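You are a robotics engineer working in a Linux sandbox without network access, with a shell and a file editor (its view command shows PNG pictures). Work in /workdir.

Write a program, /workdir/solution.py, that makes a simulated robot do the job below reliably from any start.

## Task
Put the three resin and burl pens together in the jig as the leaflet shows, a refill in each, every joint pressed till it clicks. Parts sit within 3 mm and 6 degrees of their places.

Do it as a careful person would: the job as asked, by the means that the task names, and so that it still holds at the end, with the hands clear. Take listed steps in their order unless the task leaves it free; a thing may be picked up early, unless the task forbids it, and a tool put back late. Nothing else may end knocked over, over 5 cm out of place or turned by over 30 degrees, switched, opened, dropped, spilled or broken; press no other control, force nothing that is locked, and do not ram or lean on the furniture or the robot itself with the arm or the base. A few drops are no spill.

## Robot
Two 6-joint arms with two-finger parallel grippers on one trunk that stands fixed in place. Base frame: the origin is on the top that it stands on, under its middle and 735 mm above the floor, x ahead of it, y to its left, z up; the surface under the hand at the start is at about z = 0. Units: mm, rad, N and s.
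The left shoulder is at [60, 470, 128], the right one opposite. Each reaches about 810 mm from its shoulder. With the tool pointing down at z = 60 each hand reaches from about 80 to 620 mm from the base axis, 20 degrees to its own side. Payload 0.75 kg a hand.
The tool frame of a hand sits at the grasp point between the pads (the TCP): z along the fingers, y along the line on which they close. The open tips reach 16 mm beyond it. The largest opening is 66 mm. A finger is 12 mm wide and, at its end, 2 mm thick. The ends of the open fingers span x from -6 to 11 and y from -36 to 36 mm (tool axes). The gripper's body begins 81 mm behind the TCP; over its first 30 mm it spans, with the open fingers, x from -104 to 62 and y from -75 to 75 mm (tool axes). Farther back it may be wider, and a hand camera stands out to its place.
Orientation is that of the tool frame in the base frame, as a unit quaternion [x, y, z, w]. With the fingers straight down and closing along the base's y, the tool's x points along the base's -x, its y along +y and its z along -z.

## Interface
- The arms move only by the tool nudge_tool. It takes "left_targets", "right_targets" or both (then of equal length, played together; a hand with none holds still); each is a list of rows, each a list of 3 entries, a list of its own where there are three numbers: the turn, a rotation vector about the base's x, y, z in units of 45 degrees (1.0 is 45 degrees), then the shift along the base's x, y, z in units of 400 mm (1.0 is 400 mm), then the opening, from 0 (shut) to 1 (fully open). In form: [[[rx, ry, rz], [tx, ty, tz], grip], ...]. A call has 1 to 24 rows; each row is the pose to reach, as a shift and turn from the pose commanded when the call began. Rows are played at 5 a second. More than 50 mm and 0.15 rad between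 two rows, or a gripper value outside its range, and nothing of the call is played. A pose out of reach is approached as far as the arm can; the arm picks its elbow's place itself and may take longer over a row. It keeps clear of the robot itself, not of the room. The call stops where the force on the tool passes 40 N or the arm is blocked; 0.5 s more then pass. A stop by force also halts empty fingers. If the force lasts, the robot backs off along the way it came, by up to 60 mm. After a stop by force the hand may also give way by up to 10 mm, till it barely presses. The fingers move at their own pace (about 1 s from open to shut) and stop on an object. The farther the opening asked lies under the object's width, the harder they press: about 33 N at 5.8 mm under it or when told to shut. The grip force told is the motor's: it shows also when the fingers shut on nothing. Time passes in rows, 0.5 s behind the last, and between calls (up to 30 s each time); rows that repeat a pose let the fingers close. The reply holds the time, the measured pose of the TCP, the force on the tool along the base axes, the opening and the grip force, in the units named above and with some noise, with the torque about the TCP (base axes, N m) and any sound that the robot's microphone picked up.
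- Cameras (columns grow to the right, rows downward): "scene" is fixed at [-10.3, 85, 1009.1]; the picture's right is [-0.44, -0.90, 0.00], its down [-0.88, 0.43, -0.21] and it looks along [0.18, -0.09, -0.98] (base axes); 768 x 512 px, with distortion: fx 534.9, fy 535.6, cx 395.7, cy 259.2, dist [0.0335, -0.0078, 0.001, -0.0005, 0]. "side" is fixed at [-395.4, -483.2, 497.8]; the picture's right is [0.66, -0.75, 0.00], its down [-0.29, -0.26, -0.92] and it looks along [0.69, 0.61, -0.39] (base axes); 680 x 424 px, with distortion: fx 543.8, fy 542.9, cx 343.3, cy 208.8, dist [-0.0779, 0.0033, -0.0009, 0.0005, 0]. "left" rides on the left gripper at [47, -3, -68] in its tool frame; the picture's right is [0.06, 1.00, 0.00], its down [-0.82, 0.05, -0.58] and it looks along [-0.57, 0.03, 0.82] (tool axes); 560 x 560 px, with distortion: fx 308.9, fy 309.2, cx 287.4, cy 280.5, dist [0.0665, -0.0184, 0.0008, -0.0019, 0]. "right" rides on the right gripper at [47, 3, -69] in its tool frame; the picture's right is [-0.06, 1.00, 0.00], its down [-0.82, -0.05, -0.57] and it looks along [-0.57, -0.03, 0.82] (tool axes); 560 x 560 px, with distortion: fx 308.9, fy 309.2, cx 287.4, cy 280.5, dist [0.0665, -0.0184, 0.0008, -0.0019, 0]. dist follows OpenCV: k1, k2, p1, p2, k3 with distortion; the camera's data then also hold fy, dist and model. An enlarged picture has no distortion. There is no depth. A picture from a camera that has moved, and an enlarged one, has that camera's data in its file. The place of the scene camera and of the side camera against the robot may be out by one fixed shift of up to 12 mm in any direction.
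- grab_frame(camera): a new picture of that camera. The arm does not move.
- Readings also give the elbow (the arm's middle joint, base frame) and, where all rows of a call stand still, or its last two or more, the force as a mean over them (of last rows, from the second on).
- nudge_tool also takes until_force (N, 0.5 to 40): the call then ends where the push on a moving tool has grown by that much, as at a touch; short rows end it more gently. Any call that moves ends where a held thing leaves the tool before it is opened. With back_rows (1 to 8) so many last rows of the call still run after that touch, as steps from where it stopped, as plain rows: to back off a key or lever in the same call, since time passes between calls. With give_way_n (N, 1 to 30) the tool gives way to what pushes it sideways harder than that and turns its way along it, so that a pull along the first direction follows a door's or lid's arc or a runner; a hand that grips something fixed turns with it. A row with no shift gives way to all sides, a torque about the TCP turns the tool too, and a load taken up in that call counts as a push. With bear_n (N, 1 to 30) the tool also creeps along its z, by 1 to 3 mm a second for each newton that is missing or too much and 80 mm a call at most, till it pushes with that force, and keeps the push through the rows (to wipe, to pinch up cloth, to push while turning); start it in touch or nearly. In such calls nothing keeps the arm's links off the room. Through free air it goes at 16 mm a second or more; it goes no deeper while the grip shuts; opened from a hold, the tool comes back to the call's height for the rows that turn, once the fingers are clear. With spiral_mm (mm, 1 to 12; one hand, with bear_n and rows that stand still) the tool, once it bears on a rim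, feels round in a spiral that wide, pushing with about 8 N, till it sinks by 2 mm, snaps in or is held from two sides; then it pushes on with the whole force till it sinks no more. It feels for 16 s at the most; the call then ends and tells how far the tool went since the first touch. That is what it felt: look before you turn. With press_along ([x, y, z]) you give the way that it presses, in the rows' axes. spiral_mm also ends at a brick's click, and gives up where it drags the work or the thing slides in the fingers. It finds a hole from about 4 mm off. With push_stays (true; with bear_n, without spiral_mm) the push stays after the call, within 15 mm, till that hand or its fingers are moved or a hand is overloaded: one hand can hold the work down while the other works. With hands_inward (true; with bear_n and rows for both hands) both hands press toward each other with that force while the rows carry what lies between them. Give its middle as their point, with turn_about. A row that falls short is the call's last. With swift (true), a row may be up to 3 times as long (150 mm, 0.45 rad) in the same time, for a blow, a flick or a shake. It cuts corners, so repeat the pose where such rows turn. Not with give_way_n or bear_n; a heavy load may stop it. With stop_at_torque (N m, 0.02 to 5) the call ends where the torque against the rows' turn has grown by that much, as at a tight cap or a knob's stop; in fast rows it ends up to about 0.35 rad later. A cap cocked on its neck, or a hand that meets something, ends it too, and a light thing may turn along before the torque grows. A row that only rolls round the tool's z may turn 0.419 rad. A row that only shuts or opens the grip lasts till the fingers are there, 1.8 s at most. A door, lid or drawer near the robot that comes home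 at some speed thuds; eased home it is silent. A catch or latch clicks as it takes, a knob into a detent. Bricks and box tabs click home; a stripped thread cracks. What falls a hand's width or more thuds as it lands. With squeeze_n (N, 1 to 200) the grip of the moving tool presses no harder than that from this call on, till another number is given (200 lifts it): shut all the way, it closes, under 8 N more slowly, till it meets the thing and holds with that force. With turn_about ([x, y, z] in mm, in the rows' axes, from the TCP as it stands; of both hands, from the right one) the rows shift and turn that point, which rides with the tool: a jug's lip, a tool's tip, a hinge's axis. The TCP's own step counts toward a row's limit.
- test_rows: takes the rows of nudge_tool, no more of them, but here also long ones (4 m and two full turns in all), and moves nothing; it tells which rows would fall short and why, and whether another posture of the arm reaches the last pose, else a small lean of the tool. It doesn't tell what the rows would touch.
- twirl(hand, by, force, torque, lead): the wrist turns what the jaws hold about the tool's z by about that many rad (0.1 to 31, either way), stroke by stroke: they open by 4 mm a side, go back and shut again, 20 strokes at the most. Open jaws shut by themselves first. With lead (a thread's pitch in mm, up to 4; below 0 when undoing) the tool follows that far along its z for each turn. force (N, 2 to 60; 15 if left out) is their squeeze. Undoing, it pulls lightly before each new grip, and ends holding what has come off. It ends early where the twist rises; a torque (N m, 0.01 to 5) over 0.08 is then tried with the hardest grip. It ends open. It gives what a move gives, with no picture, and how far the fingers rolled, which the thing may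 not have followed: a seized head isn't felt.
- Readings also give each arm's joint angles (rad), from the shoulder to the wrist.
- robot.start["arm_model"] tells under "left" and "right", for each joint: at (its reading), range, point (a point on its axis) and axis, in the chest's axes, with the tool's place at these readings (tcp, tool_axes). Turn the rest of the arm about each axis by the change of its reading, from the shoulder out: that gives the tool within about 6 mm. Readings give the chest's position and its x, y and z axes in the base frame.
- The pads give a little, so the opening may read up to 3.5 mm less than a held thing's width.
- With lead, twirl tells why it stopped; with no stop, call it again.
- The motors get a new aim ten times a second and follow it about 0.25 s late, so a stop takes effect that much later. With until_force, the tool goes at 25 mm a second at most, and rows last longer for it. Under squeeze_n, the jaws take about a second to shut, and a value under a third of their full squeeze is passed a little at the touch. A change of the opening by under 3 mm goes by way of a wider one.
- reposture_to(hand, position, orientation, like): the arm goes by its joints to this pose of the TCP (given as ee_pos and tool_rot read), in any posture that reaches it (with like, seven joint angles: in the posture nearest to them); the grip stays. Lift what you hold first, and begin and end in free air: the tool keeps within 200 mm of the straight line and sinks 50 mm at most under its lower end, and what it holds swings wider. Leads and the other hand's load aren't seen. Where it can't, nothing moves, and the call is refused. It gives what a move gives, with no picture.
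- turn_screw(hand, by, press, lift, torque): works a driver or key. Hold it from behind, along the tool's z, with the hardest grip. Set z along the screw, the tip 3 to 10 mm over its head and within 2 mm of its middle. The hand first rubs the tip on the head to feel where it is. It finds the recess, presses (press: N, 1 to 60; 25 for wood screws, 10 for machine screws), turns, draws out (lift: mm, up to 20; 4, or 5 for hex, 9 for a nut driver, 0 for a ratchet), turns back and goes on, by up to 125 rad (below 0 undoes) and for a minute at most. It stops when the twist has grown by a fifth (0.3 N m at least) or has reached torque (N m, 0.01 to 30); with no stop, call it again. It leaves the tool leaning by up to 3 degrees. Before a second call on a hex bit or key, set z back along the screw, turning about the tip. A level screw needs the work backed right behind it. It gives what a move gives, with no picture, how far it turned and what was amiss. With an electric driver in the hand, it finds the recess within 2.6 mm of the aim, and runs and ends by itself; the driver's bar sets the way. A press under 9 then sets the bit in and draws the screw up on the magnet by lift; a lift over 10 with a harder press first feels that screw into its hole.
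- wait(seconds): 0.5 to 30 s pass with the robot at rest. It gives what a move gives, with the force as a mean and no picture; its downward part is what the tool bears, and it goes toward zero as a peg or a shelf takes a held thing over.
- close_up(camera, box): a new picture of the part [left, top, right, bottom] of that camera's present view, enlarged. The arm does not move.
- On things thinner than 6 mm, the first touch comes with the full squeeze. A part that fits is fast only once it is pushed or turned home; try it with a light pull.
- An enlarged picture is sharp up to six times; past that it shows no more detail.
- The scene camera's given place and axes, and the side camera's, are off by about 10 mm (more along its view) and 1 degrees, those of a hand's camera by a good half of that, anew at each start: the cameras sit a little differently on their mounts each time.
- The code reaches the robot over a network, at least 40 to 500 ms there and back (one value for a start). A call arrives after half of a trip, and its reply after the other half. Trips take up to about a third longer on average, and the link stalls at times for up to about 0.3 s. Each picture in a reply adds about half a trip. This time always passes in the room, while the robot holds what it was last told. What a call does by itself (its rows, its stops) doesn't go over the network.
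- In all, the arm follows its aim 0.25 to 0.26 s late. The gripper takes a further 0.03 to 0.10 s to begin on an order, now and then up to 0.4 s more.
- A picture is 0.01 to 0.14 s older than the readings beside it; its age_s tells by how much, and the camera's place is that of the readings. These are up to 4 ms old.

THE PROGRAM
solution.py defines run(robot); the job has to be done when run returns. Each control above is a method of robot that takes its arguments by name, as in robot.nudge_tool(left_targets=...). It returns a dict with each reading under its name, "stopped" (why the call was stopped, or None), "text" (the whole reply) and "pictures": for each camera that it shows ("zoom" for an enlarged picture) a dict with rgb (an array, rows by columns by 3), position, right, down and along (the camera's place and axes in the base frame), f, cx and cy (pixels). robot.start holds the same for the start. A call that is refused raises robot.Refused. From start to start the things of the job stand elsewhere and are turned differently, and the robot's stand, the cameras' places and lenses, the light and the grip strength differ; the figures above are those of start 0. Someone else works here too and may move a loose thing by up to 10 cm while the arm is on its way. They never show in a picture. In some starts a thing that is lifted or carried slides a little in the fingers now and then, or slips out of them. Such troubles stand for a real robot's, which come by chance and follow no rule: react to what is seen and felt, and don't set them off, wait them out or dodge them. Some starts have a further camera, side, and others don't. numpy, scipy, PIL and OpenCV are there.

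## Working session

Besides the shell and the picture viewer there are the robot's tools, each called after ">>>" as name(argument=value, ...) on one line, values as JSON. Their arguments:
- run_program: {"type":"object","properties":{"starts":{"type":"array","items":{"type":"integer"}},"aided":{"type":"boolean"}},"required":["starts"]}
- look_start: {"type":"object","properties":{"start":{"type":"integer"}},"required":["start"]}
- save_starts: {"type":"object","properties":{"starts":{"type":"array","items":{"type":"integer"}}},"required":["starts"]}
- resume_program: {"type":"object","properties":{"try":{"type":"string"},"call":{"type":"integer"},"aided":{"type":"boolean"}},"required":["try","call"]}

Start 0 reads:
time: 0.0
left_ee_pos: [329.8, 124.5, 236.2]
left_tool_rot: [0.003, 1.0, 0.008, -0.007]
left_ft_force: [-0.3, 0.7, 0.2]
left_ft_torque: [0.01, 0.0, 0.01]
left_width: 65.9
left_grip_force: 0.1
left_joint angles: [0.908, 0.3, 0.0, 1.141, 0.002, 1.723, 0.901]
left_elbow: [148.9, 355.1, 397.1]
right_ee_pos: [330.9, -122.8, 235.8]
right_tool_rot: [-0.002, 1.0, -0.009, -0.005]
right_ft_force: [-0.1, 0.3, 0.3]
right_ft_torque: [-0.05, 0.01, -0.03]
right_width: 65.9
right_grip_force: 0.0
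right_joint angles: [0.909, 0.305, 0.0, 1.133, -0.002, 1.724, 0.904]
right_elbow: [151.1, -354.0, 396.1]
chest position: [-0.0, -0.1, 127.8]
chest axes: [[1.0, 0.0004, 0.0], [-0.0004, 1.0, 0.0], [0.0, 0.0, 1.0]]
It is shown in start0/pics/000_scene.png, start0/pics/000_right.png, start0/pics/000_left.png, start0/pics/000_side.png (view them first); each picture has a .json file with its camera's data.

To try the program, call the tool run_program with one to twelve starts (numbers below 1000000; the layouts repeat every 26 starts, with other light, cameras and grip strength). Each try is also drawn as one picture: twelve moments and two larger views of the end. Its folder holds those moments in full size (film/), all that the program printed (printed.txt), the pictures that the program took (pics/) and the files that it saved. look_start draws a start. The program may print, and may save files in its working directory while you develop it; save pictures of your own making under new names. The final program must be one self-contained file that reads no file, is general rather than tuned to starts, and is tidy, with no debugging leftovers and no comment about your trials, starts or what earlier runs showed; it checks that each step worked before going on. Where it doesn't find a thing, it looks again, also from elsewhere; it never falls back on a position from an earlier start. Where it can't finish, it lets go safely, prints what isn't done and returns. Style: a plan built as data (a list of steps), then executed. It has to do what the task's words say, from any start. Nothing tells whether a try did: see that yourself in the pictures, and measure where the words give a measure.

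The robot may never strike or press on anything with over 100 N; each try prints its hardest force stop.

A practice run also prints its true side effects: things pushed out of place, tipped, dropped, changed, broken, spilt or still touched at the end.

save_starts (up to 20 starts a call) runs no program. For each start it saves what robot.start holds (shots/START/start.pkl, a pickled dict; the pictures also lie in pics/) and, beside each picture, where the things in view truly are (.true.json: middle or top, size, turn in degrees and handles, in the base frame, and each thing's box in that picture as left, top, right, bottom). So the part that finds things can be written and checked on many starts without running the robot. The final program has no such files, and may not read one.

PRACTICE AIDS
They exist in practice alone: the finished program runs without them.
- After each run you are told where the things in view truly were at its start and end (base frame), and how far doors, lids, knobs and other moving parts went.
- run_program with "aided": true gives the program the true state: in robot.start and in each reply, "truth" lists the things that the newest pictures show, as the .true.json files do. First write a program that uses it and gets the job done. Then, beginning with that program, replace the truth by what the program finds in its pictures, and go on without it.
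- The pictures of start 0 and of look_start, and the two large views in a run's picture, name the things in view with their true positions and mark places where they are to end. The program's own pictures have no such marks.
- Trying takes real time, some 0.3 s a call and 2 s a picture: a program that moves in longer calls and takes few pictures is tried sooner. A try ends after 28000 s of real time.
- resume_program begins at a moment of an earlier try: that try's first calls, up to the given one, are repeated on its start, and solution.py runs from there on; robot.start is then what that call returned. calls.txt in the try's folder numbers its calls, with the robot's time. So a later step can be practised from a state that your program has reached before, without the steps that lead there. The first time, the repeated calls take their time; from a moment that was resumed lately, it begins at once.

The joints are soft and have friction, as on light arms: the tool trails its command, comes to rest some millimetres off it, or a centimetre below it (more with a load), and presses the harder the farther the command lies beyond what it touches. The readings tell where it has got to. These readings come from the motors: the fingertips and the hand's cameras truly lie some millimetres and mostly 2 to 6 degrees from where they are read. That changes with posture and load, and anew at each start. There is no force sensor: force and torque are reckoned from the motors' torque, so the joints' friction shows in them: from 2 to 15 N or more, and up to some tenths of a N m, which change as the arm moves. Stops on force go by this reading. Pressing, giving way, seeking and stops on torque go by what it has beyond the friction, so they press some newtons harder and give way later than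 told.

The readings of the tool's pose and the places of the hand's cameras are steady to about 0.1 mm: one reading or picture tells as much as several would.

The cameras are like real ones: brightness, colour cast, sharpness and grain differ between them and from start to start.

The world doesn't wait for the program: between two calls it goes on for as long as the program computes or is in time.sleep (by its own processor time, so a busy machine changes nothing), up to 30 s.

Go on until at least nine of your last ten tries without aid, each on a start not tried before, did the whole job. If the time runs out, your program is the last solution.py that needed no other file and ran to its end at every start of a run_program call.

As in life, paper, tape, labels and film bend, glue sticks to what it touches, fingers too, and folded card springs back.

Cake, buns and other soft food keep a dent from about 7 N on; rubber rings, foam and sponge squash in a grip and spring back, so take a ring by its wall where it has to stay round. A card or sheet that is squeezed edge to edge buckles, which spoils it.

```bash
cd /workdir; ls -laR . | head -50; nproc; free -g; python3 -c "import numpy, scipy, cv2, PIL; print(numpy.__version__, scipy.__version__, cv2.__version__, PIL.__version__)"; python3 --version; for f in start0/pics/*.json; do echo $f; cat $f; echo; done
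```

```text
.:
total 16
drwxr-xr-x  4 agent agent 4096 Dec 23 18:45 .
drwxr-xr-x 22 root  root  4096 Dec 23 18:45 ..
drwxr-xr-x  2 agent agent 4096 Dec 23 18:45 pics
drwxr-xr-x  3 agent agent 4096 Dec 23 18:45 start0

./pics:
total 8
drwxr-xr-x 2 agent agent 4096 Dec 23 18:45 .
drwxr-xr-x 4 agent agent 4096 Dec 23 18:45 ..

./start0:
total 12
drwxr-xr-x 3 agent agent 4096 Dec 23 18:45 .
drwxr-xr-x 4 agent agent 4096 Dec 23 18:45 ..
drwxr-xr-x 2 agent agent 4096 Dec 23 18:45 pics

./start0/pics:
total 1800
drwxr-xr-x 2 agent agent   4096 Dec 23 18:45 .
drwxr-xr-x 3 agent agent   4096 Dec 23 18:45 ..
-rw-r--r-- 1 agent agent    273 Jan  1  1970 000_left.json
-rw-r--r-- 1 agent agent 359830 Jan  1  1970 000_left.png
-rw-r--r-- 1 agent agent    276 Jan  1  1970 000_right.json
-rw-r--r-- 1 agent agent 429518 Jan  1  1970 000_right.png
-rw-r--r-- 1 agent agent    273 Jan  1  1970 000_scene.json
-rw-r--r-- 1 agent agent 533031 Jan  1  1970 000_scene.png
-rw-r--r-- 1 agent agent    275 Jan  1  1970 000_side.json
-rw-r--r-- 1 agent agent 491123 Jan  1  1970 000_side.png
2
               total        used        free      shared  buff/cache   available
Mem:               3           0           3           0           0           3
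Swap:              0           0           0
2.3.5 1.16.1 4.12.0 12.3.0
Python 3.13.15
start0/pics/000_left.json
{"position": [283.4, 120.6, 305.5], "right": [-0.0536, 0.9984, 0.017], "down": [0.8253, 0.0346, 0.5637], "along": [0.5621, 0.0443, -0.8258], "f": 308.9, "cx": 287.4, "cy": 280.5, "fy": 309.2, "dist": [0.0665, -0.0184, 0.0008, -0.0019, 0], "model": "radial", "age_s": 0.036}
start0/pics/000_right.json
{"position": [284.1, -119.0, 305.0], "right": [0.0548, 0.9983, -0.0189], "down": [0.8239, -0.0345, 0.5657], "along": [0.5641, -0.0465, -0.8244], "f": 308.9, "cx": 287.4, "cy": 280.5, "fy": 309.2, "dist": [0.0665, -0.0184, 0.0008, -0.0019, 0], "model": "radial", "age_s": 0.02}
start0/pics/000_scene.json
{"position": [-10.3, 85.0, 1009.1], "right": [-0.4431, -0.8965, 0.0], "down": [-0.8774, 0.4336, -0.2054], "along": [0.1842, -0.091, -0.9787], "f": 534.9, "cx": 395.7, "cy": 259.2, "fy": 535.6, "dist": [0.0335, -0.0078, 0.001, -0.0005, 0], "model": "radial", "age_s": 0.124}
start0/pics/000_side.json
{"position": [-395.4, -483.2, 497.8], "right": [0.6588, -0.7523, 0.0], "down": [-0.2928, -0.2564, -0.9212], "along": [0.693, 0.6068, -0.3892], "f": 543.8, "cx": 343.3, "cy": 208.8, "fy": 542.9, "dist": [-0.0779, 0.0033, -0.0009, 0.0005, 0], "model": "radial", "age_s": 0.088}
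```

View /workdir/start0/pics/000_scene.png

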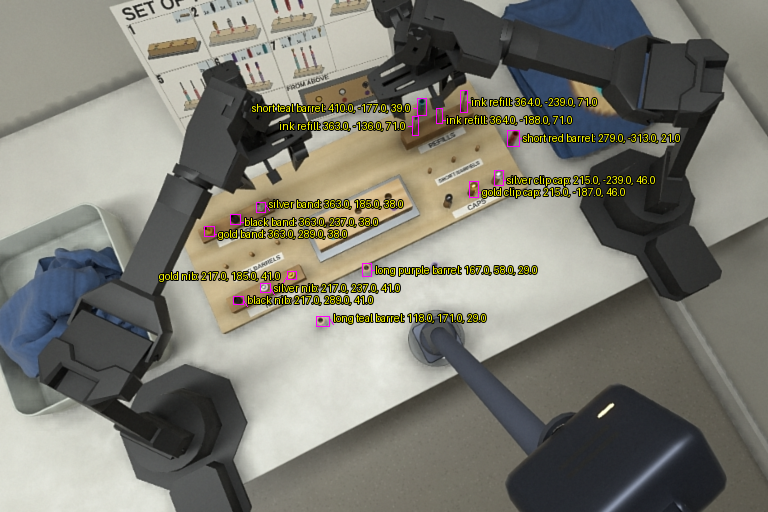

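View /workdir/start0/pics/000_right.png

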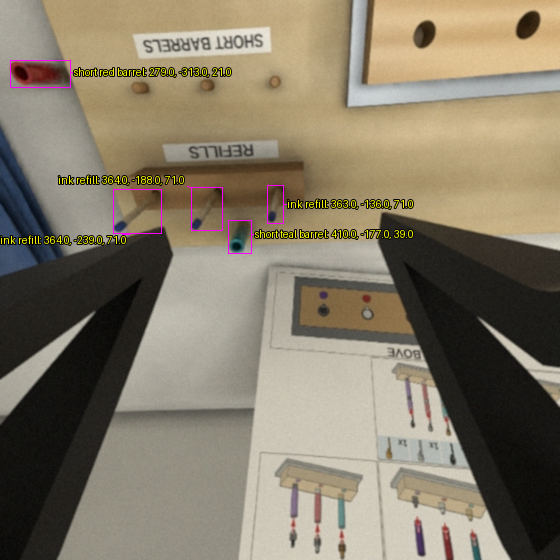

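View /workdir/start0/pics/000_left.png

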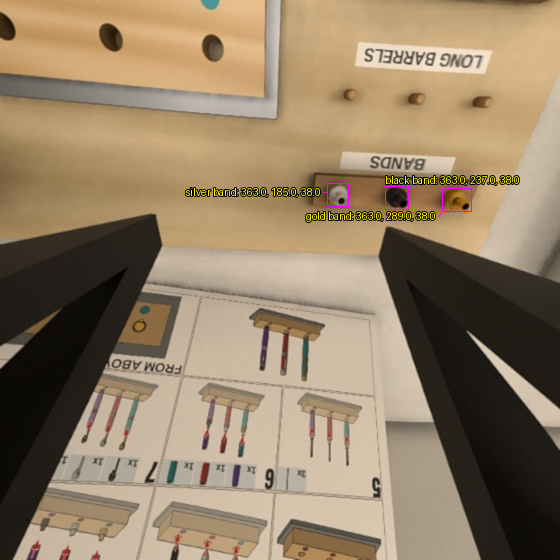

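View /workdir/start0/pics/000_side.png

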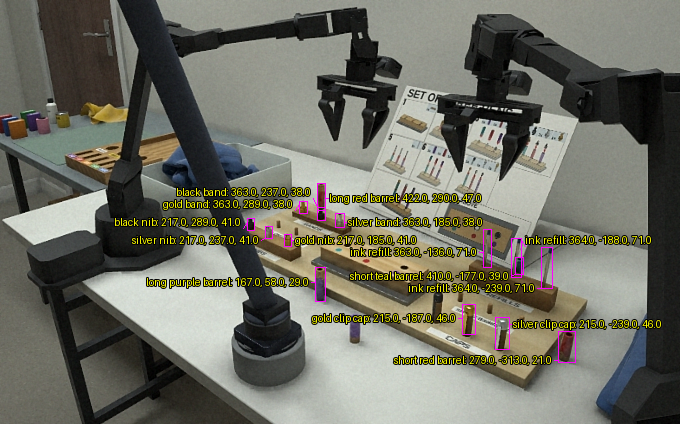

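>>> save_starts(starts=[0,1,2,3,4,5,6,7,8,9,10,11,12,13,14,15,16,17,18,19])

```text
shots/0: start.pkl, pics/000_scene.true.json, pics/000_right.true.json, pics/000_left.true.json, pics/000_side.true.json
shots/1: start.pkl, pics/000_scene.true.json, pics/000_right.true.json, pics/000_left.true.json, pics/000_side.true.json
shots/2: start.pkl, pics/000_scene.true.json, pics/000_right.true.json, pics/000_left.true.json, pics/000_side.true.json
shots/3: start.pkl, pics/000_scene.true.json, pics/000_right.true.json, pics/000_left.true.json, pics/000_side.true.json
shots/4: start.pkl, pics/000_scene.true.json, pics/000_right.true.json, pics/000_left.true.json, pics/000_side.true.json
shots/5: start.pkl, pics/000_scene.true.json, pics/000_right.true.json, pics/000_left.true.json, pics/000_side.true.json
shots/6: start.pkl, pics/000_scene.true.json, pics/000_right.true.json, pics/000_left.true.json, pics/000_side.true.json
shots/7: start.pkl, pics/000_scene.true.json, pics/000_right.true.json, pics/000_left.true.json, pics/000_side.true.json
shots/8: start.pkl, pics/000_scene.true.json, pics/000_right.true.json, pics/000_left.true.json, pics/000_side.true.json
shots/9: start.pkl, pics/000_scene.true.json, pics/000_right.true.json, pics/000_left.true.json, pics/000_side.true.json
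shots/10: start.pkl, pics/000_scene.true.json, pics/000_right.true.json, pics/000_left.true.json, pics/000_side.true.json
shots/11: start.pkl, pics/000_scene.true.json, pics/000_right.true.json, pics/000_left.true.json, pics/000_side.true.json
shots/12: start.pkl, pics/000_scene.true.json, pics/000_right.true.json, pics/000_left.true.json, pics/000_side.true.json
shots/13: start.pkl, pics/000_scene.true.json, pics/000_right.true.json, pics/000_left.true.json, pics/000_side.true.json
shots/14: start.pkl, pics/000_scene.true.json, pics/000_right.true.json, pics/000_left.true.json, pics/000_side.true.json
shots/15: start.pkl, pics/000_scene.true.json, pics/000_right.true.json, pics/000_left.true.json, pics/000_side.true.json
shots/16: start.pkl, pics/000_scene.true.json, pics/000_right.true.json, pics/000_left.true.json, pics/000_side.true.json
shots/17: start.pkl, pics/000_scene.true.json, pics/000_right.true.json, pics/000_left.true.json, pics/000_side.true.json
shots/18: start.pkl, pics/000_scene.true.json, pics/000_right.true.json, pics/000_left.true.json, pics/000_side.true.json
shots/19: start.pkl, pics/000_scene.true.json, pics/000_right.true.json, pics/000_left.true.json, pics/000_side.true.json
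```

>>> save_starts(starts=[20,21,22,23,24,25,26,27,28,29,30,31,32,33,34,35,36,37,38,39])

```text
shots/20: start.pkl, pics/000_scene.true.json, pics/000_right.true.json, pics/000_left.true.json, pics/000_side.true.json
shots/21: start.pkl, pics/000_scene.true.json, pics/000_right.true.json, pics/000_left.true.json, pics/000_side.true.json
shots/22: start.pkl, pics/000_scene.true.json, pics/000_right.true.json, pics/000_left.true.json, pics/000_side.true.json
shots/23: start.pkl, pics/000_scene.true.json, pics/000_right.true.json, pics/000_left.true.json, pics/000_side.true.json
shots/24: start.pkl, pics/000_scene.true.json, pics/000_right.true.json, pics/000_left.true.json, pics/000_side.true.json
shots/25: start.pkl, pics/000_scene.true.json, pics/000_right.true.json, pics/000_left.true.json, pics/000_side.true.json
shots/26: start.pkl, pics/000_scene.true.json, pics/000_right.true.json, pics/000_left.true.json, pics/000_side.true.json
shots/27: start.pkl, pics/000_scene.true.json, pics/000_right.true.json, pics/000_left.true.json, pics/000_side.true.json
shots/28: start.pkl, pics/000_scene.true.json, pics/000_right.true.json, pics/000_left.true.json, pics/000_side.true.json
shots/29: start.pkl, pics/000_scene.true.json, pics/000_right.true.json, pics/000_left.true.json, pics/000_side.true.json
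shots/30: start.pkl, pics/000_scene.true.json, pics/000_right.true.json, pics/000_left.true.json, pics/000_side.true.json
shots/31: start.pkl, pics/000_scene.true.json, pics/000_right.true.json, pics/000_left.true.json, pics/000_side.true.json
shots/32: start.pkl, pics/000_scene.true.json, pics/000_right.true.json, pics/000_left.true.json, pics/000_side.true.json
shots/33: start.pkl, pics/000_scene.true.json, pics/000_right.true.json, pics/000_left.true.json, pics/000_side.true.json
shots/34: start.pkl, pics/000_scene.true.json, pics/000_right.true.json, pics/000_left.true.json, pics/000_side.true.json
shots/35: start.pkl, pics/000_scene.true.json, pics/000_right.true.json, pics/000_left.true.json, pics/000_side.true.json
shots/36: start.pkl, pics/000_scene.true.json, pics/000_right.true.json, pics/000_left.true.json, pics/000_side.true.json
shots/37: start.pkl, pics/000_scene.true.json, pics/000_right.true.json, pics/000_left.true.json, pics/000_side.true.json
shots/38: start.pkl, pics/000_scene.true.json, pics/000_right.true.json, pics/000_left.true.json, pics/000_side.true.json
shots/39: start.pkl, pics/000_scene.true.json, pics/000_right.true.json, pics/000_left.true.json, pics/000_side.true.json
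```

```bash
cd /workdir; ls shots/0 shots/0/pics; cat shots/0/pics/000_scene.true.json; echo; cat shots/0/pics/000_side.true.json; python3 -c "
import pickle
s=pickle.load(open('shots/0/start.pkl','rb'))
for k,v in s.items():
    if k=='pictures':
        for c,p in v.items(): print(c,{a:(b if a!='rgb' else b.shape) for a,b in p.items()})
    else: print(k,repr(v))
"
```

```text
shots/0:
pics
start.pkl

shots/0/pics:
000_left.json
000_left.png
000_left.true.json
000_right.json
000_right.png
000_right.true.json
000_scene.json
000_scene.png
000_scene.true.json
000_side.json
000_side.png
000_side.true.json
{"time_s": 0.0, "things": [{"name": "gold nib", "centre": [217.0, 185.0, 41.0], "size": [13.0, 13.0, 42.0], "yaw": -90.0, "tilt": 0, "foot_top_z": [20.0, 62.0], "box": [287, 271, 296, 279]}, {"name": "ink refill", "centre": [363.0, -136.0, 71.0], "size": [5.0, 5.0, 98.0], "yaw": -90.0, "tilt": 2, "foot_top_z": [22.0, 120.0], "box": [412, 116, 418, 135]}, {"name": "silver nib", "centre": [217.0, 237.0, 41.0], "size": [13.0, 13.0, 42.0], "yaw": -90.0, "tilt": 0, "foot_top_z": [20.0, 62.0], "box": [260, 283, 270, 292]}, {"name": "ink refill", "centre": [364.0, -188.0, 71.0], "size": [5.0, 5.0, 98.0], "yaw": -90.0, "tilt": 2, "foot_top_z": [22.0, 120.0], "box": [436, 108, 442, 123]}, {"name": "black nib", "centre": [217.0, 289.0, 41.0], "size": [13.0, 13.0, 42.0], "yaw": -90.0, "tilt": 0, "foot_top_z": [20.0, 62.0], "box": [233, 296, 243, 304]}, {"name": "ink refill", "centre": [364.0, -239.0, 71.0], "size": [5.0, 5.0, 98.0], "yaw": -90.0, "tilt": 2, "foot_top_z": [22.0, 120.0], "box": [460, 90, 467, 112]}, {"name": "long teal barrel", "centre": [118.0, 171.0, 29.0], "size": [16.0, 16.0, 58.0], "yaw": -33.0, "tilt": 0, "foot_top_z": [0.0, 58.0], "box": [316, 316, 329, 326]},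 {"name": "gold band", "centre": [363.0, 289.0, 38.0], "size": [17.0, 17.0, 33.0], "yaw": -90.0, "tilt": 0, "foot_top_z": [21.0, 54.0], "box": [204, 226, 214, 236]}, {"name": "short teal barrel", "centre": [410.0, -177.0, 39.0], "size": [16.0, 16.0, 42.0], "yaw": 100.0, "tilt": 0, "foot_top_z": [18.0, 60.0], "box": [417, 98, 426, 115]}, {"name": "gold clip cap", "centre": [215.0, -187.0, 46.0], "size": [14.0, 18.0, 44.0], "yaw": -90.0, "tilt": 0, "foot_top_z": [24.0, 69.0], "box": [469, 181, 478, 197]}, {"name": "long red barrel", "centre": [422.0, 290.0, 47.0], "size": [16.0, 16.0, 58.0], "yaw": 25.0, "tilt": 0, "foot_top_z": [18.0, 76.0]}, {"name": "silver band", "centre": [363.0, 185.0, 38.0], "size": [17.0, 17.0, 33.0], "yaw": -90.0, "tilt": 0, "foot_top_z": [21.0, 54.0], "box": [256, 202, 265, 212]}, {"name": "short red barrel", "centre": [279.0, -313.0, 21.0], "size": [16.0, 16.0, 42.0], "yaw": 137.0, "tilt": 0, "foot_top_z": [0.0, 42.0], "box": [507, 130, 519, 146]}, {"name": "silver clip cap", "centre": [215.0, -239.0, 46.0], "size": [14.0, 18.0, 44.0], "yaw": -90.0, "tilt": 0, "foot_top_z": [24.0, 69.0], "box": [494, 170, 503, 185]}, {"name": "long purple barrel", "centre": [167.0, 58.0, 29.0], "size": [16.0, 16.0, 58.0], "yaw": -35.0, "tilt": 0, "foot_top_z": [0.0, 58.0], "box": [362, 263, 371, 276]}, {"name": "black band", "centre": [363.0, 237.0, 38.0], "size": [17.0, 17.0, 33.0], "yaw": -90.0, "tilt": 0, "foot_top_z": [21.0, 54.0], "box": [230, 214, 240, 224]}]}
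{"time_s": 0.0, "things": [{"name": "gold nib", "centre": [217.0, 185.0, 41.0], "size": [13.0, 13.0, 42.0], "yaw": -90.0, "tilt": 0, "foot_top_z": [20.0, 62.0], "box": [284, 234, 291, 246]}, {"name": "ink refill", "centre": [363.0, -136.0, 71.0], "size": [5.0, 5.0, 98.0], "yaw": -90.0, "tilt": 2, "foot_top_z": [22.0, 120.0], "box": [483, 229, 491, 267]}, {"name": "silver nib", "centre": [217.0, 237.0, 41.0], "size": [13.0, 13.0, 42.0], "yaw": -90.0, "tilt": 0, "foot_top_z": [20.0, 62.0], "box": [265, 226, 272, 238]}, {"name": "ink refill", "centre": [364.0, -188.0, 71.0], "size": [5.0, 5.0, 98.0], "yaw": -90.0, "tilt": 2, "foot_top_z": [22.0, 120.0], "box": [511, 238, 521, 277]}, {"name": "black nib", "centre": [217.0, 289.0, 41.0], "size": [13.0, 13.0, 42.0], "yaw": -90.0, "tilt": 0, "foot_top_z": [20.0, 62.0], "box": [247, 218, 254, 230]}, {"name": "ink refill", "centre": [364.0, -239.0, 71.0], "size": [5.0, 5.0, 98.0], "yaw": -90.0, "tilt": 2, "foot_top_z": [22.0, 120.0], "box": [541, 247, 552, 288]}, {"name": "long teal barrel", "centre": [118.0, 171.0, 29.0], "size": [16.0, 16.0, 58.0], "yaw": -33.0, "tilt": 0, "foot_top_z": [0.0, 58.0]}, {"name": "gold band", "centre": [363.0, 289.0, 38.0], "size": [17.0, 17.0, 33.0], "yaw": -90.0, "tilt": 0, "foot_top_z": [21.0, 54.0], "box": [299, 201, 307, 213]}, {"name": "short teal barrel", "centre": [410.0, -177.0, 39.0], "size": [16.0, 16.0, 42.0], "yaw": 100.0, "tilt": 0, "foot_top_z": [18.0, 60.0], "box": [515, 257, 523, 274]}, {"name": "gold clip cap", "centre": [215.0, -187.0, 46.0], "size": [14.0, 18.0, 44.0], "yaw": -90.0, "tilt": 0, "foot_top_z": [24.0, 69.0], "box": [462, 304, 475, 334]}, {"name": "long red barrel", "centre": [422.0, 290.0, 47.0], "size": [16.0, 16.0, 58.0], "yaw": 25.0, "tilt": 0, "foot_top_z": [18.0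, 76.0], "box": [317, 183, 325, 210]}, {"name": "silver band", "centre": [363.0, 185.0, 38.0], "size": [17.0, 17.0, 33.0], "yaw": -90.0, "tilt": 0, "foot_top_z": [21.0, 54.0], "box": [335, 213, 344, 227]}, {"name": "short red barrel", "centre": [279.0, -313.0, 21.0], "size": [16.0, 16.0, 42.0], "yaw": 137.0, "tilt": 0, "foot_top_z": [0.0, 42.0], "box": [558, 331, 575, 362]}, {"name": "silver clip cap", "centre": [215.0, -239.0, 46.0], "size": [14.0, 18.0, 44.0], "yaw": -90.0, "tilt": 0, "foot_top_z": [24.0, 69.0], "box": [495, 317, 509, 349]}, {"name": "long purple barrel", "centre": [167.0, 58.0, 29.0], "size": [16.0, 16.0, 58.0], "yaw": -35.0, "tilt": 0, "foot_top_z": [0.0, 58.0], "box": [315, 267, 325, 301]}, {"name": "black band", "centre": [363.0, 237.0, 38.0], "size": [17.0, 17.0, 33.0], "yaw": -90.0, "tilt": 0, "foot_top_z": [21.0, 54.0], "box": [317, 207, 325, 220]}]}stopped None
text 'time: 0.0\nleft_ee_pos: [329.8, 124.5, 236.2]\nleft_tool_rot: [0.003, 1.0, 0.008, -0.007]\nleft_ft_force: [-0.3, 0.7, 0.2]\nleft_ft_torque: [0.01, 0.0, 0.01]\nleft_width: 65.9\nleft_grip_force: 0.1\nleft_joint angles: [0.908, 0.3, 0.0, 1.141, 0.002, 1.723, 0.901]\nleft_elbow: [148.9, 355.1, 397.1]\nright_ee_pos: [330.9, -122.8, 235.8]\nright_tool_rot: [-0.002, 1.0, -0.009, -0.005]\nright_ft_force: [-0.1, 0.3, 0.3]\nright_ft_torque: [-0.05, 0.01, -0.03]\nright_width: 65.9\nright_grip_force: 0.0\nright_joint angles: [0.909, 0.305, 0.0, 1.133, -0.002, 1.724, 0.904]\nright_elbow: [151.1, -354.0, 396.1]\nchest position: [-0.0, -0.1, 127.8]\nchest axes: [[1.0, 0.0004, 0.0], [-0.0004, 1.0, 0.0], [0.0, 0.0, 1.0]]'
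time 0.0
left_ee_pos [329.8, 124.5, 236.2]
left_tool_rot [0.003, 1.0, 0.008, -0.007]
left_ft_force [-0.3, 0.7, 0.2]
left_ft_torque [0.01, 0.0, 0.01]
left_width 65.9
left_grip_force 0.1
left_joint angles [0.908, 0.3, 0.0, 1.141, 0.002, 1.723, 0.901]
left_elbow [148.9, 355.1, 397.1]
right_ee_pos [330.9, -122.8, 235.8]
right_tool_rot [-0.002, 1.0, -0.009, -0.005]
right_ft_force [-0.1, 0.3, 0.3]
right_ft_torque [-0.05, 0.01, -0.03]
right_width 65.9
right_grip_force 0.0
right_joint angles [0.909, 0.305, 0.0, 1.133, -0.002, 1.724, 0.904]
right_elbow [151.1, -354.0, 396.1]
chest position [-0.0, -0.1, 127.8]
chest axes [[1.0, 0.0004, 0.0], [-0.0004, 1.0, 0.0], [0.0, 0.0, 1.0]]
scene {'position': array([ -10.3,   85. , 1009.1]), 'right': array([-0.4431, -0.8965,  0.    ]), 'down': array([-0.8774,  0.4336, -0.2054]), 'along': array([ 0.1842, -0.091 , -0.9787]), 'f': 534.9, 'cx': 395.7, 'cy': 259.2, 'fy': 535.6, 'dist': array([ 0.0335, -0.0078,  0.001 , -0.0005,  0.    ]), 'model': 'radial', 'age_s': 0.124, 'rgb': (512, 768, 3)}
right {'position': array([ 284.1, -119. ,  305. ]), 'right': array([ 0.0548,  0.9983, -0.0189]), 'down': array([ 0.8239, -0.0345,  0.5657]), 'along': array([ 0.5641, -0.0465, -0.8244]), 'f': 308.9, 'cx': 287.4, 'cy': 280.5, 'fy': 309.2, 'dist': array([ 0.0665, -0.0184,  0.0008, -0.0019,  0.    ]), 'model': 'radial', 'age_s': 0.02, 'rgb': (560, 560, 3)}
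left {'position': array([283.4, 120.6, 305.5]), 'right': array([-0.0536,  0.9984,  0.017 ]), 'down': array([0.8253, 0.0346, 0.5637]), 'along': array([ 0.5621,  0.0443, -0.8258]), 'f': 308.9, 'cx': 287.4, 'cy': 280.5, 'fy': 309.2, 'dist': array([ 0.0665, -0.0184,  0.0008, -0.0019,  0.    ]), 'model': 'radial', 'age_s': 0.036, 'rgb': (560, 560, 3)}
side {'position': array([-395.4, -483.2,  497.8]), 'right': array([ 0.6588, -0.7523,  0.    ]), 'down': array([-0.2928, -0.2564, -0.9212]), 'along': array([ 0.693 ,  0.6068, -0.3892]), 'f': 543.8, 'cx': 343.3, 'cy': 208.8, 'fy': 542.9, 'dist': array([-0.0779,  0.0033, -0.0009,  0.0005,  0.    ]), 'model': 'radial', 'age_s': 0.088, 'rgb': (424, 680, 3)}
arm_model {'left': {'at': [0.90722, 0.2995, 0.0, 1.14145, 0.00175, 1.72194, 0.90024], 'range': [[-3.05433, 3.05433], [-1.81514, 1.22173], [0.0, 0.0], [0.03491, 3.10669], [-3.05433, 3.05433], [-1.8326, 2.19911], [-3.05433, 3.05433]], 'point': [[60.0, 470.0, -48.0], [60.0, 470.0, 0.0], [60.0, 470.0, 0.0], [149.6, 355.4, 269.1], [271.7, 199.2, 295.0], [332.8, 121.1, 307.9], [331.3, 122.7, 203.2]], 'axis': [[0.0, 0.0, -1.0], [0.7878, 0.6159, 0.0], [0.0, 0.0, 0.0], [0.7878, 0.6159, 0.0], [-0.6107, 0.7812, -0.1294], [0.7879, 0.6158, -0.0017], [0.0145, -0.0157, 0.9998]], 'slides': [False, False, False, False, False, False, False], 'tcp': [330.0, 124.2, 108.2], 'tool_axes': [[-0.9999, 0.0064, 0.0138], [0.0066, 0.9999, 0.0157], [-0.0137, 0.0157, -0.9998]]}, 'right': {'at': [0.90897, 0.30596, 0.0, 1.13272, -0.00175, 1.72456, 0.90391], 'range': [[-3.05433, 3.05433], [-1.81514, 1.22173], [0.0, 0.0], [0.03491, 3.10669], [-3.05433, 3.05433], [-1.8326, 2.19911], [-3.05433, 3.05433]], 'point': [[60.0, -470.0, -48.0], [60.0, -470.0, 0.0], [60.0, -470.0, 0.0], [150.4, -353.9, 268.2], [272.3, -197.5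, 294.5], [333.2, -119.3, 307.6], [331.9, -121.2, 202.9]], 'axis': [[0.0, 0.0, 1.0], [-0.7889, 0.6145, 0.0], [0.0, 0.0, 0.0], [-0.7889, 0.6145, 0.0], [0.6092, 0.782, 0.1316], [-0.7888, 0.6147, -0.0017], [-0.012, -0.0181, -0.9998]], 'slides': [False, False, False, False, False, False, False], 'tcp': [330.9, -122.9, 107.9], 'tool_axes': [[-0.9999, -0.0039, 0.0113], [-0.0041, 0.9998, -0.0181], [-0.0112, -0.0181, -0.9998]]}}
```

```bash
cd /workdir; mkdir -p tools view; cat > tools/mont.py <<'E'
import sys, cv2, numpy as np
def mont(ims, cols, out):
    h=max(i.shape[0] for i in ims); w=max(i.shape[1] for i in ims)
    rows=(len(ims)+cols-1)//cols
    M=np.zeros((rows*h,cols*w,3),np.uint8)
    for k,i in enumerate(ims):
        if i.ndim==2: i=np.dstack([i]*3)
        M[(k//cols)*h:(k//cols)*h+i.shape[0],(k%cols)*w:(k%cols)*w+i.shape[1]]=i
    cv2.imwrite(out,M)
if __name__=='__main__':
    out=sys.argv[1]; cols=int(sys.argv[2]); sc=float(sys.argv[3])
    ims=[]
    for f in sys.argv[4:]:
        i=cv2.imread(f); i=cv2.resize(i,None,fx=sc,fy=sc,interpolation=cv2.INTER_AREA if sc<1 else cv2.INTER_CUBIC)
        cv2.putText(i,f[-34:],(2,12),cv2.FONT_HERSHEY_SIMPLEX,0.4,(0,0,255),1)
        ims.append(i)
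    mont(ims,cols,out)
E
python3 tools/mont.py view/a.png 2 1 shots/{1,2,3,4,5,6}/pics/000_scene.png; python3 tools/mont.py view/b.png 2 1 shots/{1,2,3,4,5,6}/pics/000_side.png; ls shots/*/pics/000_side.png | wc -l
python3 - <<'E'
import json
for s in range(28):
    T={}
    for c in ['scene','side','left','right']:
        try:
            for t in json.load(open(f'shots/{s}/pics/000_{c}.true.json'))['things']: T[(t['name'],tuple(t['centre']))]=t
        except FileNotFoundError: pass
    print(s,len(T),'; '.join(f"{k[0].replace(' barrel','')} {int(k[1][0])},{int(k[1][1])},{int(k[1][2])}"+(f" t{v['tilt']}" if v['tilt']>3 else '') for k,v in sorted(T.items()) if 'barrel' in k[0]))
E
```

```text
40
0 16 long purple 167,58,29; long red 422,290,47; long teal 118,171,29; short red 279,-313,21; short teal 410,-177,39
1 16 long purple 379,162,29; long red 427,114,47; long teal 361,-237,47; short red 400,-71,39; short teal 185,-415,39
2 16 long purple 395,45,47; long red 350,19,47; long teal 389,-116,47; short red 124,-20,21; short teal 117,-137,21
3 16 long purple 297,375,7 t90; long red 417,189,47; long teal 362,-45,47; short red 152,-209,21; short teal 220,-317,7 t90
4 16 long purple 360,-176,47; long red 264,165,29; long teal 159,-182,29; short red 144,-266,21; short teal 293,-364,39
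5 16 long purple 186,-84,47; long red 371,58,47; long teal 459,297,7 t90; short red 157,-262,7 t90; short teal 408,-177,39
6 16 long purple 167,245,29; long red 312,98,47; long teal 478,221,7 t90; short red 388,-17,39; short teal 255,-278,39
7 16 long purple 161,173,29; long red 184,375,7 t90; long teal 395,264,47; short red 250,-249,39; short teal 406,-52,39
8 16 long purple 119,-140,29; long red 248,10,47; long teal 155,-27,29; short red 403,-367,39; short teal 249,-523,21
9 16 long purple 278,101,47; long red 402,-128,47; long teal 132,-169,29; short red 153,-87,21; short teal 120,-137,21
10 16 long purple 194,-127,47; long red 398,204,29; long teal 151,179,7 t90; short red 462,-390,21; short teal 163,-246,21
11 16 long purple 182,-119,47; long red 439,354,29; long teal 408,244,47; short red 139,-235,21; short teal 132,52,21
12 16 long purple 311,374,29; long red 151,240,7 t90; long teal 136,29,29; short red 130,-174,21; short teal 403,-223,39
13 16 long purple 185,-68,47; long red 390,376,29; long teal 151,143,7 t90; short red 254,-176,39; short teal 463,-229,21
14 16 long purple 363,-43,47; long red 163,-130,29; long teal 304,140,47; short red 407,-346,39; short teal 205,-457,21
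15 16 long purple 185,17,47; long red 429,86,47; long teal 165,55,29; short red 121,-165,21; short teal 427,30,39
16 16 long purple 185,272,47; long red 150,18,7 t90; long teal 402,165,47; short red 149,-272,21; short teal 200,49,39
17 16 long purple 371,77,47; long red 421,92,47; long teal 171,335,29; short red 147,146,21; short teal 213,-329,21
18 16 long purple 360,-356,47; long red 401,-148,47; long teal 148,-130,7 t90; short red 377,-251,39; short teal 355,-199,39
19 16 long purple 423,-95,47; long red 353,-23,47; long teal 403,83,47; short red 168,-242,21; short teal 366,-431,39
20 16 long purple 170,-77,29; long red 229,29,47; long teal 161,-160,29; short red 416,-152,39; short teal 190,-259,39
21 16 long purple 250,44,47; long red 265,185,47; long teal 252,123,47; short red 127,-259,21; short teal 404,-103,39
22 16 long purple 150,-268,7 t90; long red 396,-258,47; long teal 282,69,47; short red 359,-321,39; short teal 421,-296,39
23 16 long purple 191,-84,47; long red 159,328,29; long teal 338,320,47; short red 161,-234,21; short teal 284,-285,39
24 16 long purple 142,10,29; long red 140,-66,29; long teal 150,-316,7 t90; short red 418,-314,39; short teal 280,-407,39
25 16 long purple 318,155,47; long red 147,85,7 t90; long teal 170,162,29; short red 453,-276,7 t90; short teal 158,-246,21
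26 16 long purple 167,58,29; long red 422,290,47; long teal 118,171,29; short red 279,-313,21; short teal 410,-177,39
27 16 long purple 379,162,29; long red 427,114,47; long teal 361,-237,47; short red 400,-71,39; short teal 185,-415,39
```

View /workdir/view/a.png

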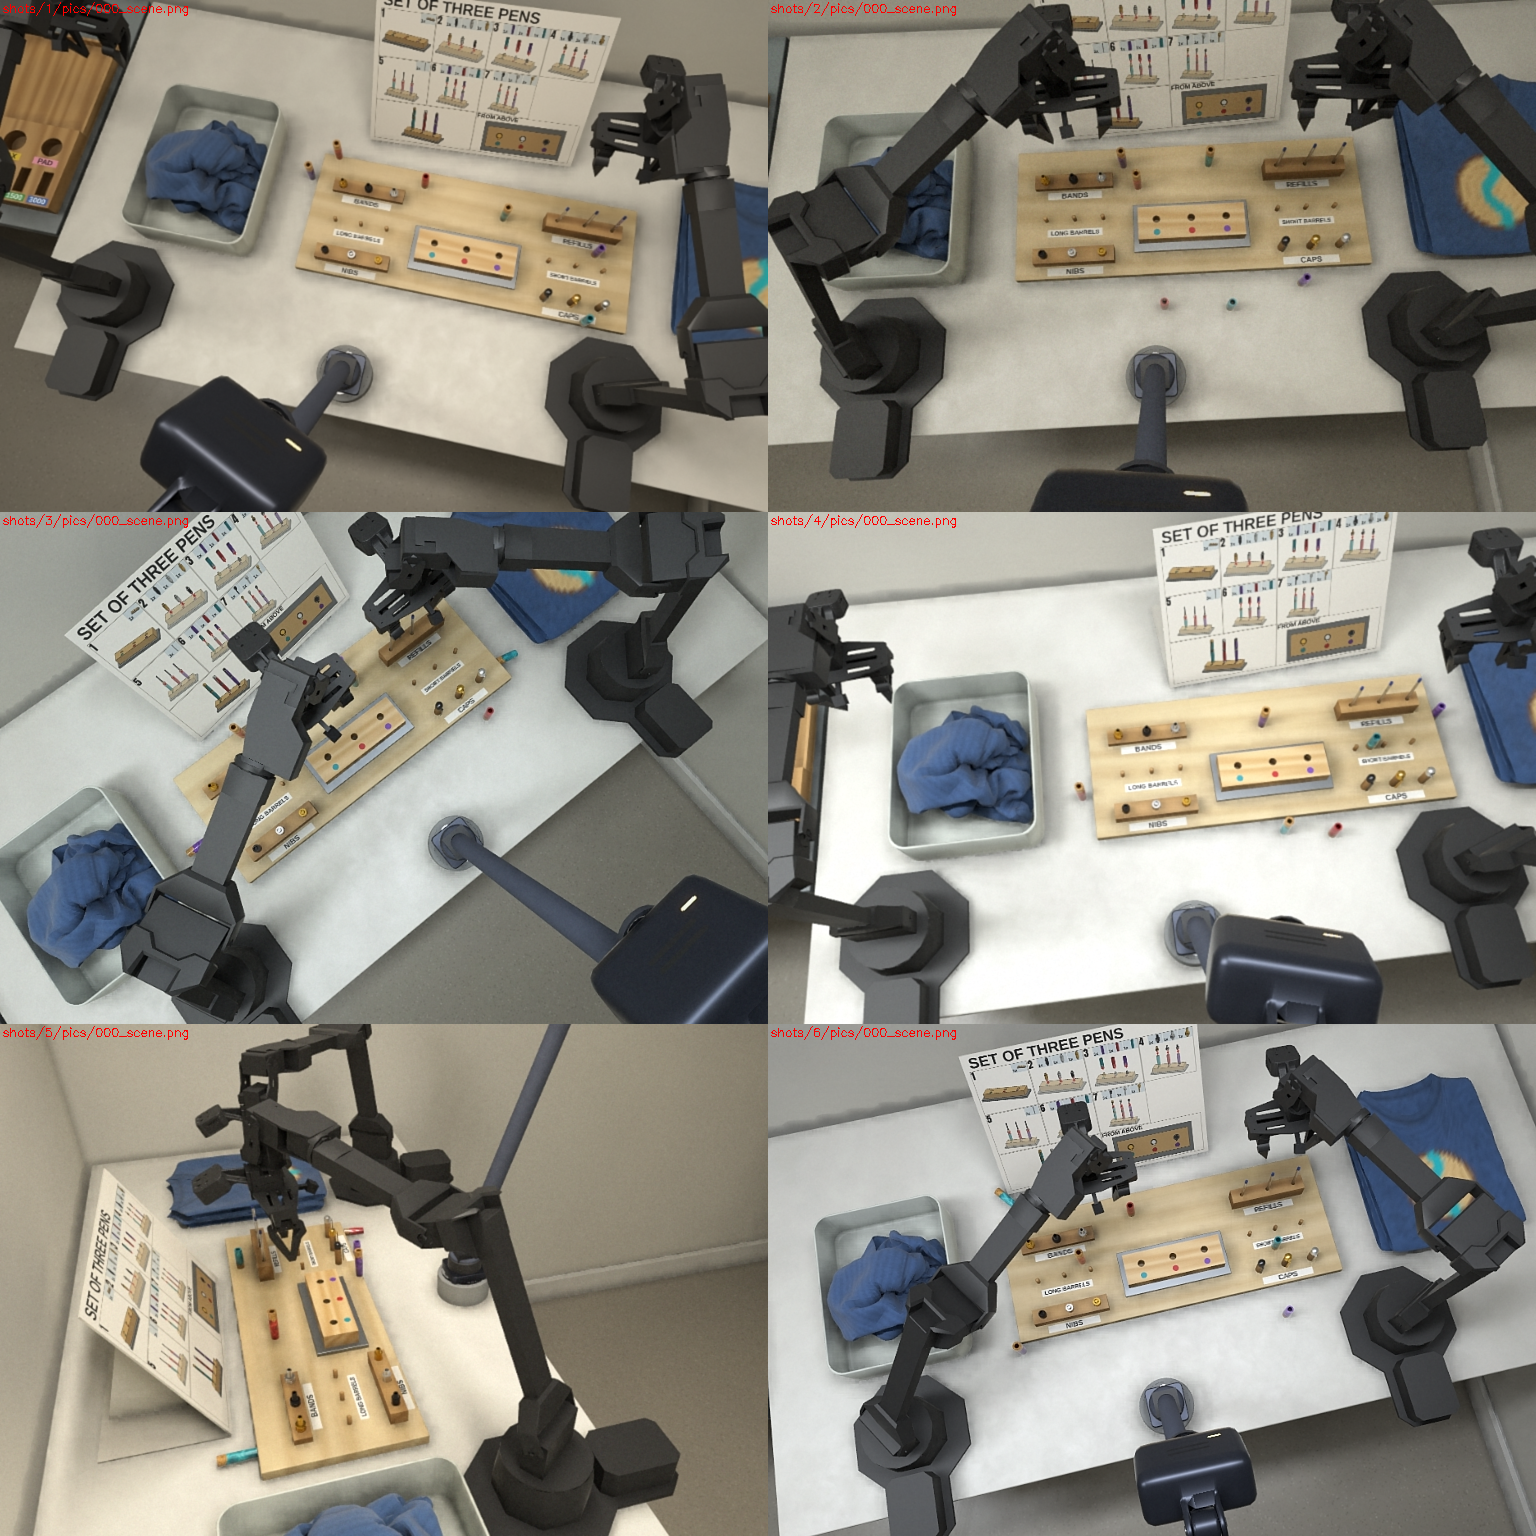

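View /workdir/view/b.png

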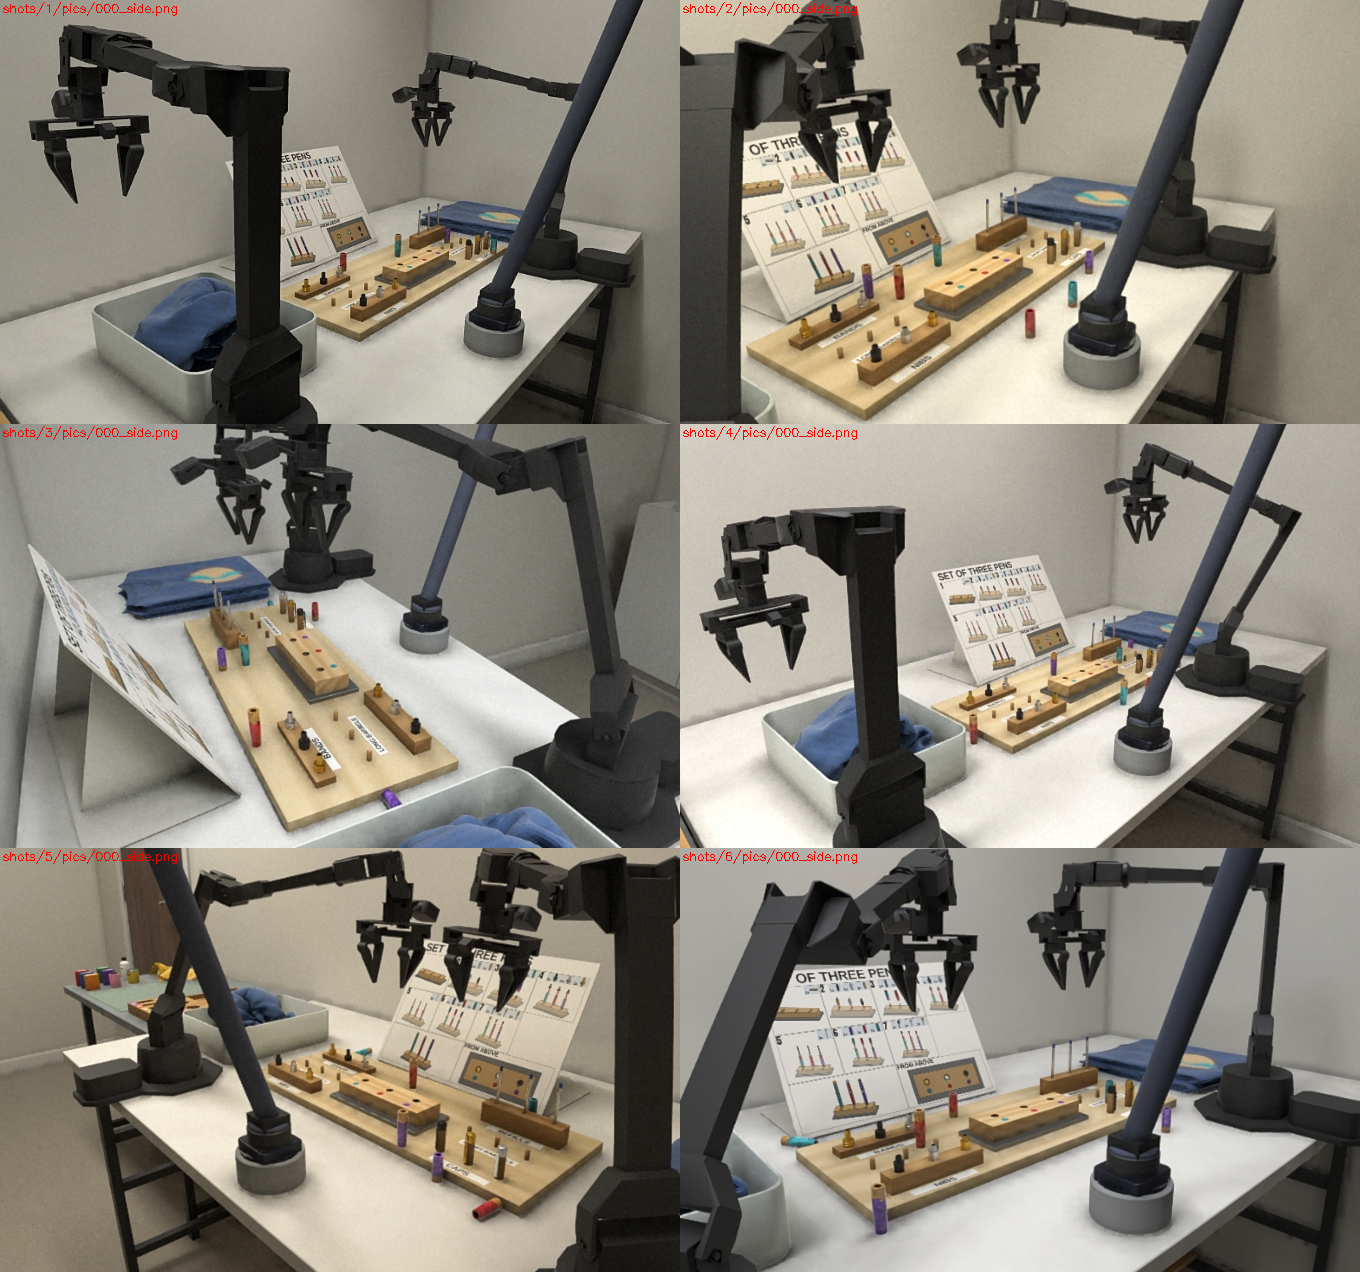

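```bash
cd /workdir; cat > solution.py <<'E'
import numpy as np
def run(robot):
    print([m for m in dir(robot) if not m.startswith('_')])
    for b in [(385,0,635,170),(385,20,510,110),(500,10,625,100),(385,80,510,170),(490,70,615,170)]:
        r=robot.close_up(camera='scene',box=list(b))
    print(r['text']); print({k:(v if k!='rgb' else v.shape) for k,v in r['pictures']['zoom'].items()})
    for b in [(320,195,480,330),(440,210,580,310),(550,170,700,300)]:
        r=robot.close_up(camera='scene',box=list(b))
    print(r.keys())
    print(robot.start.get('truth'))
E
```

```text
(no output)
```

>>> run_program(starts=[4], aided=true)

```text
start 4: the program ran to its end; ended at 2 s after 8 calls; force stops 0; side effects: none; picture: runs/003_start4/film.png
truly, at the start (base frame, mm): gold nib middle [217.0, -15.0, 41.0], turned -90.0 degrees; ink refill middle [363.0, -336.0, 71.0], turned -90.0 degrees; silver nib middle [217.0, 37.0, 41.0], turned -90.0 degrees; ink refill middle [364.0, -388.0, 71.0], turned -90.0 degrees; black nib middle [217.0, 89.0, 41.0], turned -90.0 degrees; ink refill middle [364.0, -439.0, 71.0], turned -90.0 degrees; long teal barrel middle [159.0, -182.0, 29.0], turned 84.0 degrees; gold band middle [363.0, 89.0, 38.0], turned -90.0 degrees; short teal barrel middle [293.0, -364.0, 39.0], turned -96.0 degrees; gold clip cap middle [215.0, -387.0, 46.0], turned -90.0 degrees; long red barrel middle [264.0, 165.0, 29.0], turned 77.0 degrees; silver band middle [363.0, -15.0, 38.0], turned -90.0 degrees; short red barrel middle [144.0, -266.0, 21.0], turned 45.0 degrees; silver clip cap middle [215.0, -439.0, 46.0], turned -90.0 degrees; long purple barrel middle [360.0, -176.0, 47.0], turned 3.0 degrees; black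 band middle [363.0, 37.0, 38.0], turned -90.0 degrees
truly, at the end (base frame, mm): gold nib middle [217.0, -15.0, 41.0], turned -90.0 degrees; ink refill middle [363.0, -336.0, 71.0], turned -90.0 degrees; silver nib middle [217.0, 37.0, 41.0], turned -90.0 degrees; ink refill middle [364.0, -388.0, 71.0], turned -90.0 degrees; black nib middle [217.0, 89.0, 41.0], turned -90.0 degrees; ink refill middle [364.0, -439.0, 71.0], turned -90.0 degrees; long teal barrel middle [159.0, -182.0, 29.0], turned 84.0 degrees; gold band middle [363.0, 89.0, 38.0], turned -90.0 degrees; short teal barrel middle [293.0, -364.0, 39.0], turned -96.0 degrees; gold clip cap middle [215.0, -387.0, 46.0], turned -90.0 degrees; long red barrel middle [264.0, 165.0, 29.0], turned 77.0 degrees; silver band middle [363.0, -15.0, 38.0], turned -90.0 degrees; short red barrel middle [144.0, -266.0, 21.0], turned 45.0 degrees; silver clip cap middle [215.0, -439.0, 46.0], turned -90.0 degrees; long purple barrel middle [360.0, -176.0, 47.0], turned 3.0 degrees; black band middle [363.0, 37.0, 38.0], turned -90.0 degrees
    ]), 'down': array([-0.9269,  0.1167, -0.3566]), 'along': array([ 0.3538, -0.0445, -0.9343]), 'f': 3360.0, 'cx': -419.4, 'cy': 968.5, 'age_s': 0.117, 'rgb': (512, 768, 3)}
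dict_keys(['stopped', 'text', '3.95 times; it has an f, cx and cy of its own', 'truth', 'pictures'])
[{'name': 'gold nib', 'centre': [217.0, -15.0, 41.0], 'size': [13.0, 13.0, 42.0], 'yaw': -90.0, 'tilt': 0, 'foot_top_z': [20.0, 62.0]}, {'name': 'ink refill', 'centre': [363.0, -336.0, 71.0], 'size': [5.0, 5.0, 98.0], 'yaw': -90.0, 'tilt': 2, 'foot_top_z': [22.0, 120.0]}, {'name': 'silver nib', 'centre': [217.0, 37.0, 41.0], 'size': [13.0, 13.0, 42.0], 'yaw': -90.0, 'tilt': 0, 'foot_top_z': [20.0, 62.0]}, {'name': 'ink refill', 'centre': [364.0, -388.0, 71.0], 'size': [5.0, 5.0, 98.0], 'yaw': -90.0, 'tilt': 2, 'foot_top_z': [22.0, 120.0]}, {'name': 'black nib', 'centre': [217.0, 89.0, 41.0], 'size': [13.0, 13.0, 42.0], 'yaw': -90.0, 'tilt': 0, 'foot_top_z': [20.0, 62.0]}, {'name': 'ink refill', 'centre': [364.0, -439.0, 71.0], 'size': [5.0, 5.0, 98.0], 'yaw': -90.0, 'tilt': 2, 'foot_top_z': [22.0, 120.0]}, {'name': 'long teal barrel', 'centre': [159.0, -182.0, 29.0], 'size': [16.0, 16.0, 58.0], 'yaw': 84.0, 'tilt': 0, 'foot_top_z': [0.0, 58.0]}, {'name': 'gold band', 'centre': [363.0, 89.0, 38.0], 'size': [17.0, 17.0, 33.0], 'yaw': -90.0, 'tilt': 0, 'foot_top_z': [21.0, 54.0]}, {'name': 'short teal barrel', 'centre': [293.0, -364.0, 39.0], 'size': [16.0, 16.0, 42.0], 'yaw': -96.0, 'tilt': 0, 'foot_top_z': [18.0, 60.0]}, {'name': 'gold clip cap', 'centre': [215.0, -387.0, 46.0], 'size': [14.0, 18.0, 44.0], 'yaw': -90.0, 'tilt': 0, 'foot_top_z': [24.0, 69.0]}, {'name': 'long red barrel', 'centre': [264.0, 165.0, 29.0], 'size': [16.0, 16.0, 58.0], 'yaw': 77.0, 'tilt': 0, 'foot_top_z': [0.0, 58.0]}, {'name': 'silver band', 'centre': [363.0, -15.0, 38.0], 'size': [17.0, 17.0, 33.0], 'yaw': -90.0, 'tilt': 0, 'foot_top_z': [21.0, 54.0]}, {'name': 'short red barrel', 'centre': [144.0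, -266.0, 21.0], 'size': [16.0, 16.0, 42.0], 'yaw': 45.0, 'tilt': 0, 'foot_top_z': [0.0, 42.0]}, {'name': 'silver clip cap', 'centre': [215.0, -439.0, 46.0], 'size': [14.0, 18.0, 44.0], 'yaw': -90.0, 'tilt': 0, 'foot_top_z': [24.0, 69.0]}, {'name': 'long purple barrel', 'centre': [360.0, -176.0, 47.0], 'size': [16.0, 16.0, 58.0], 'yaw': 3.0, 'tilt': 0, 'foot_top_z': [18.0, 76.0]}, {'name': 'black band', 'centre': [363.0, 37.0, 38.0], 'size': [17.0, 17.0, 33.0], 'yaw': -90.0, 'tilt': 0, 'foot_top_z': [21.0, 54.0]}]
```

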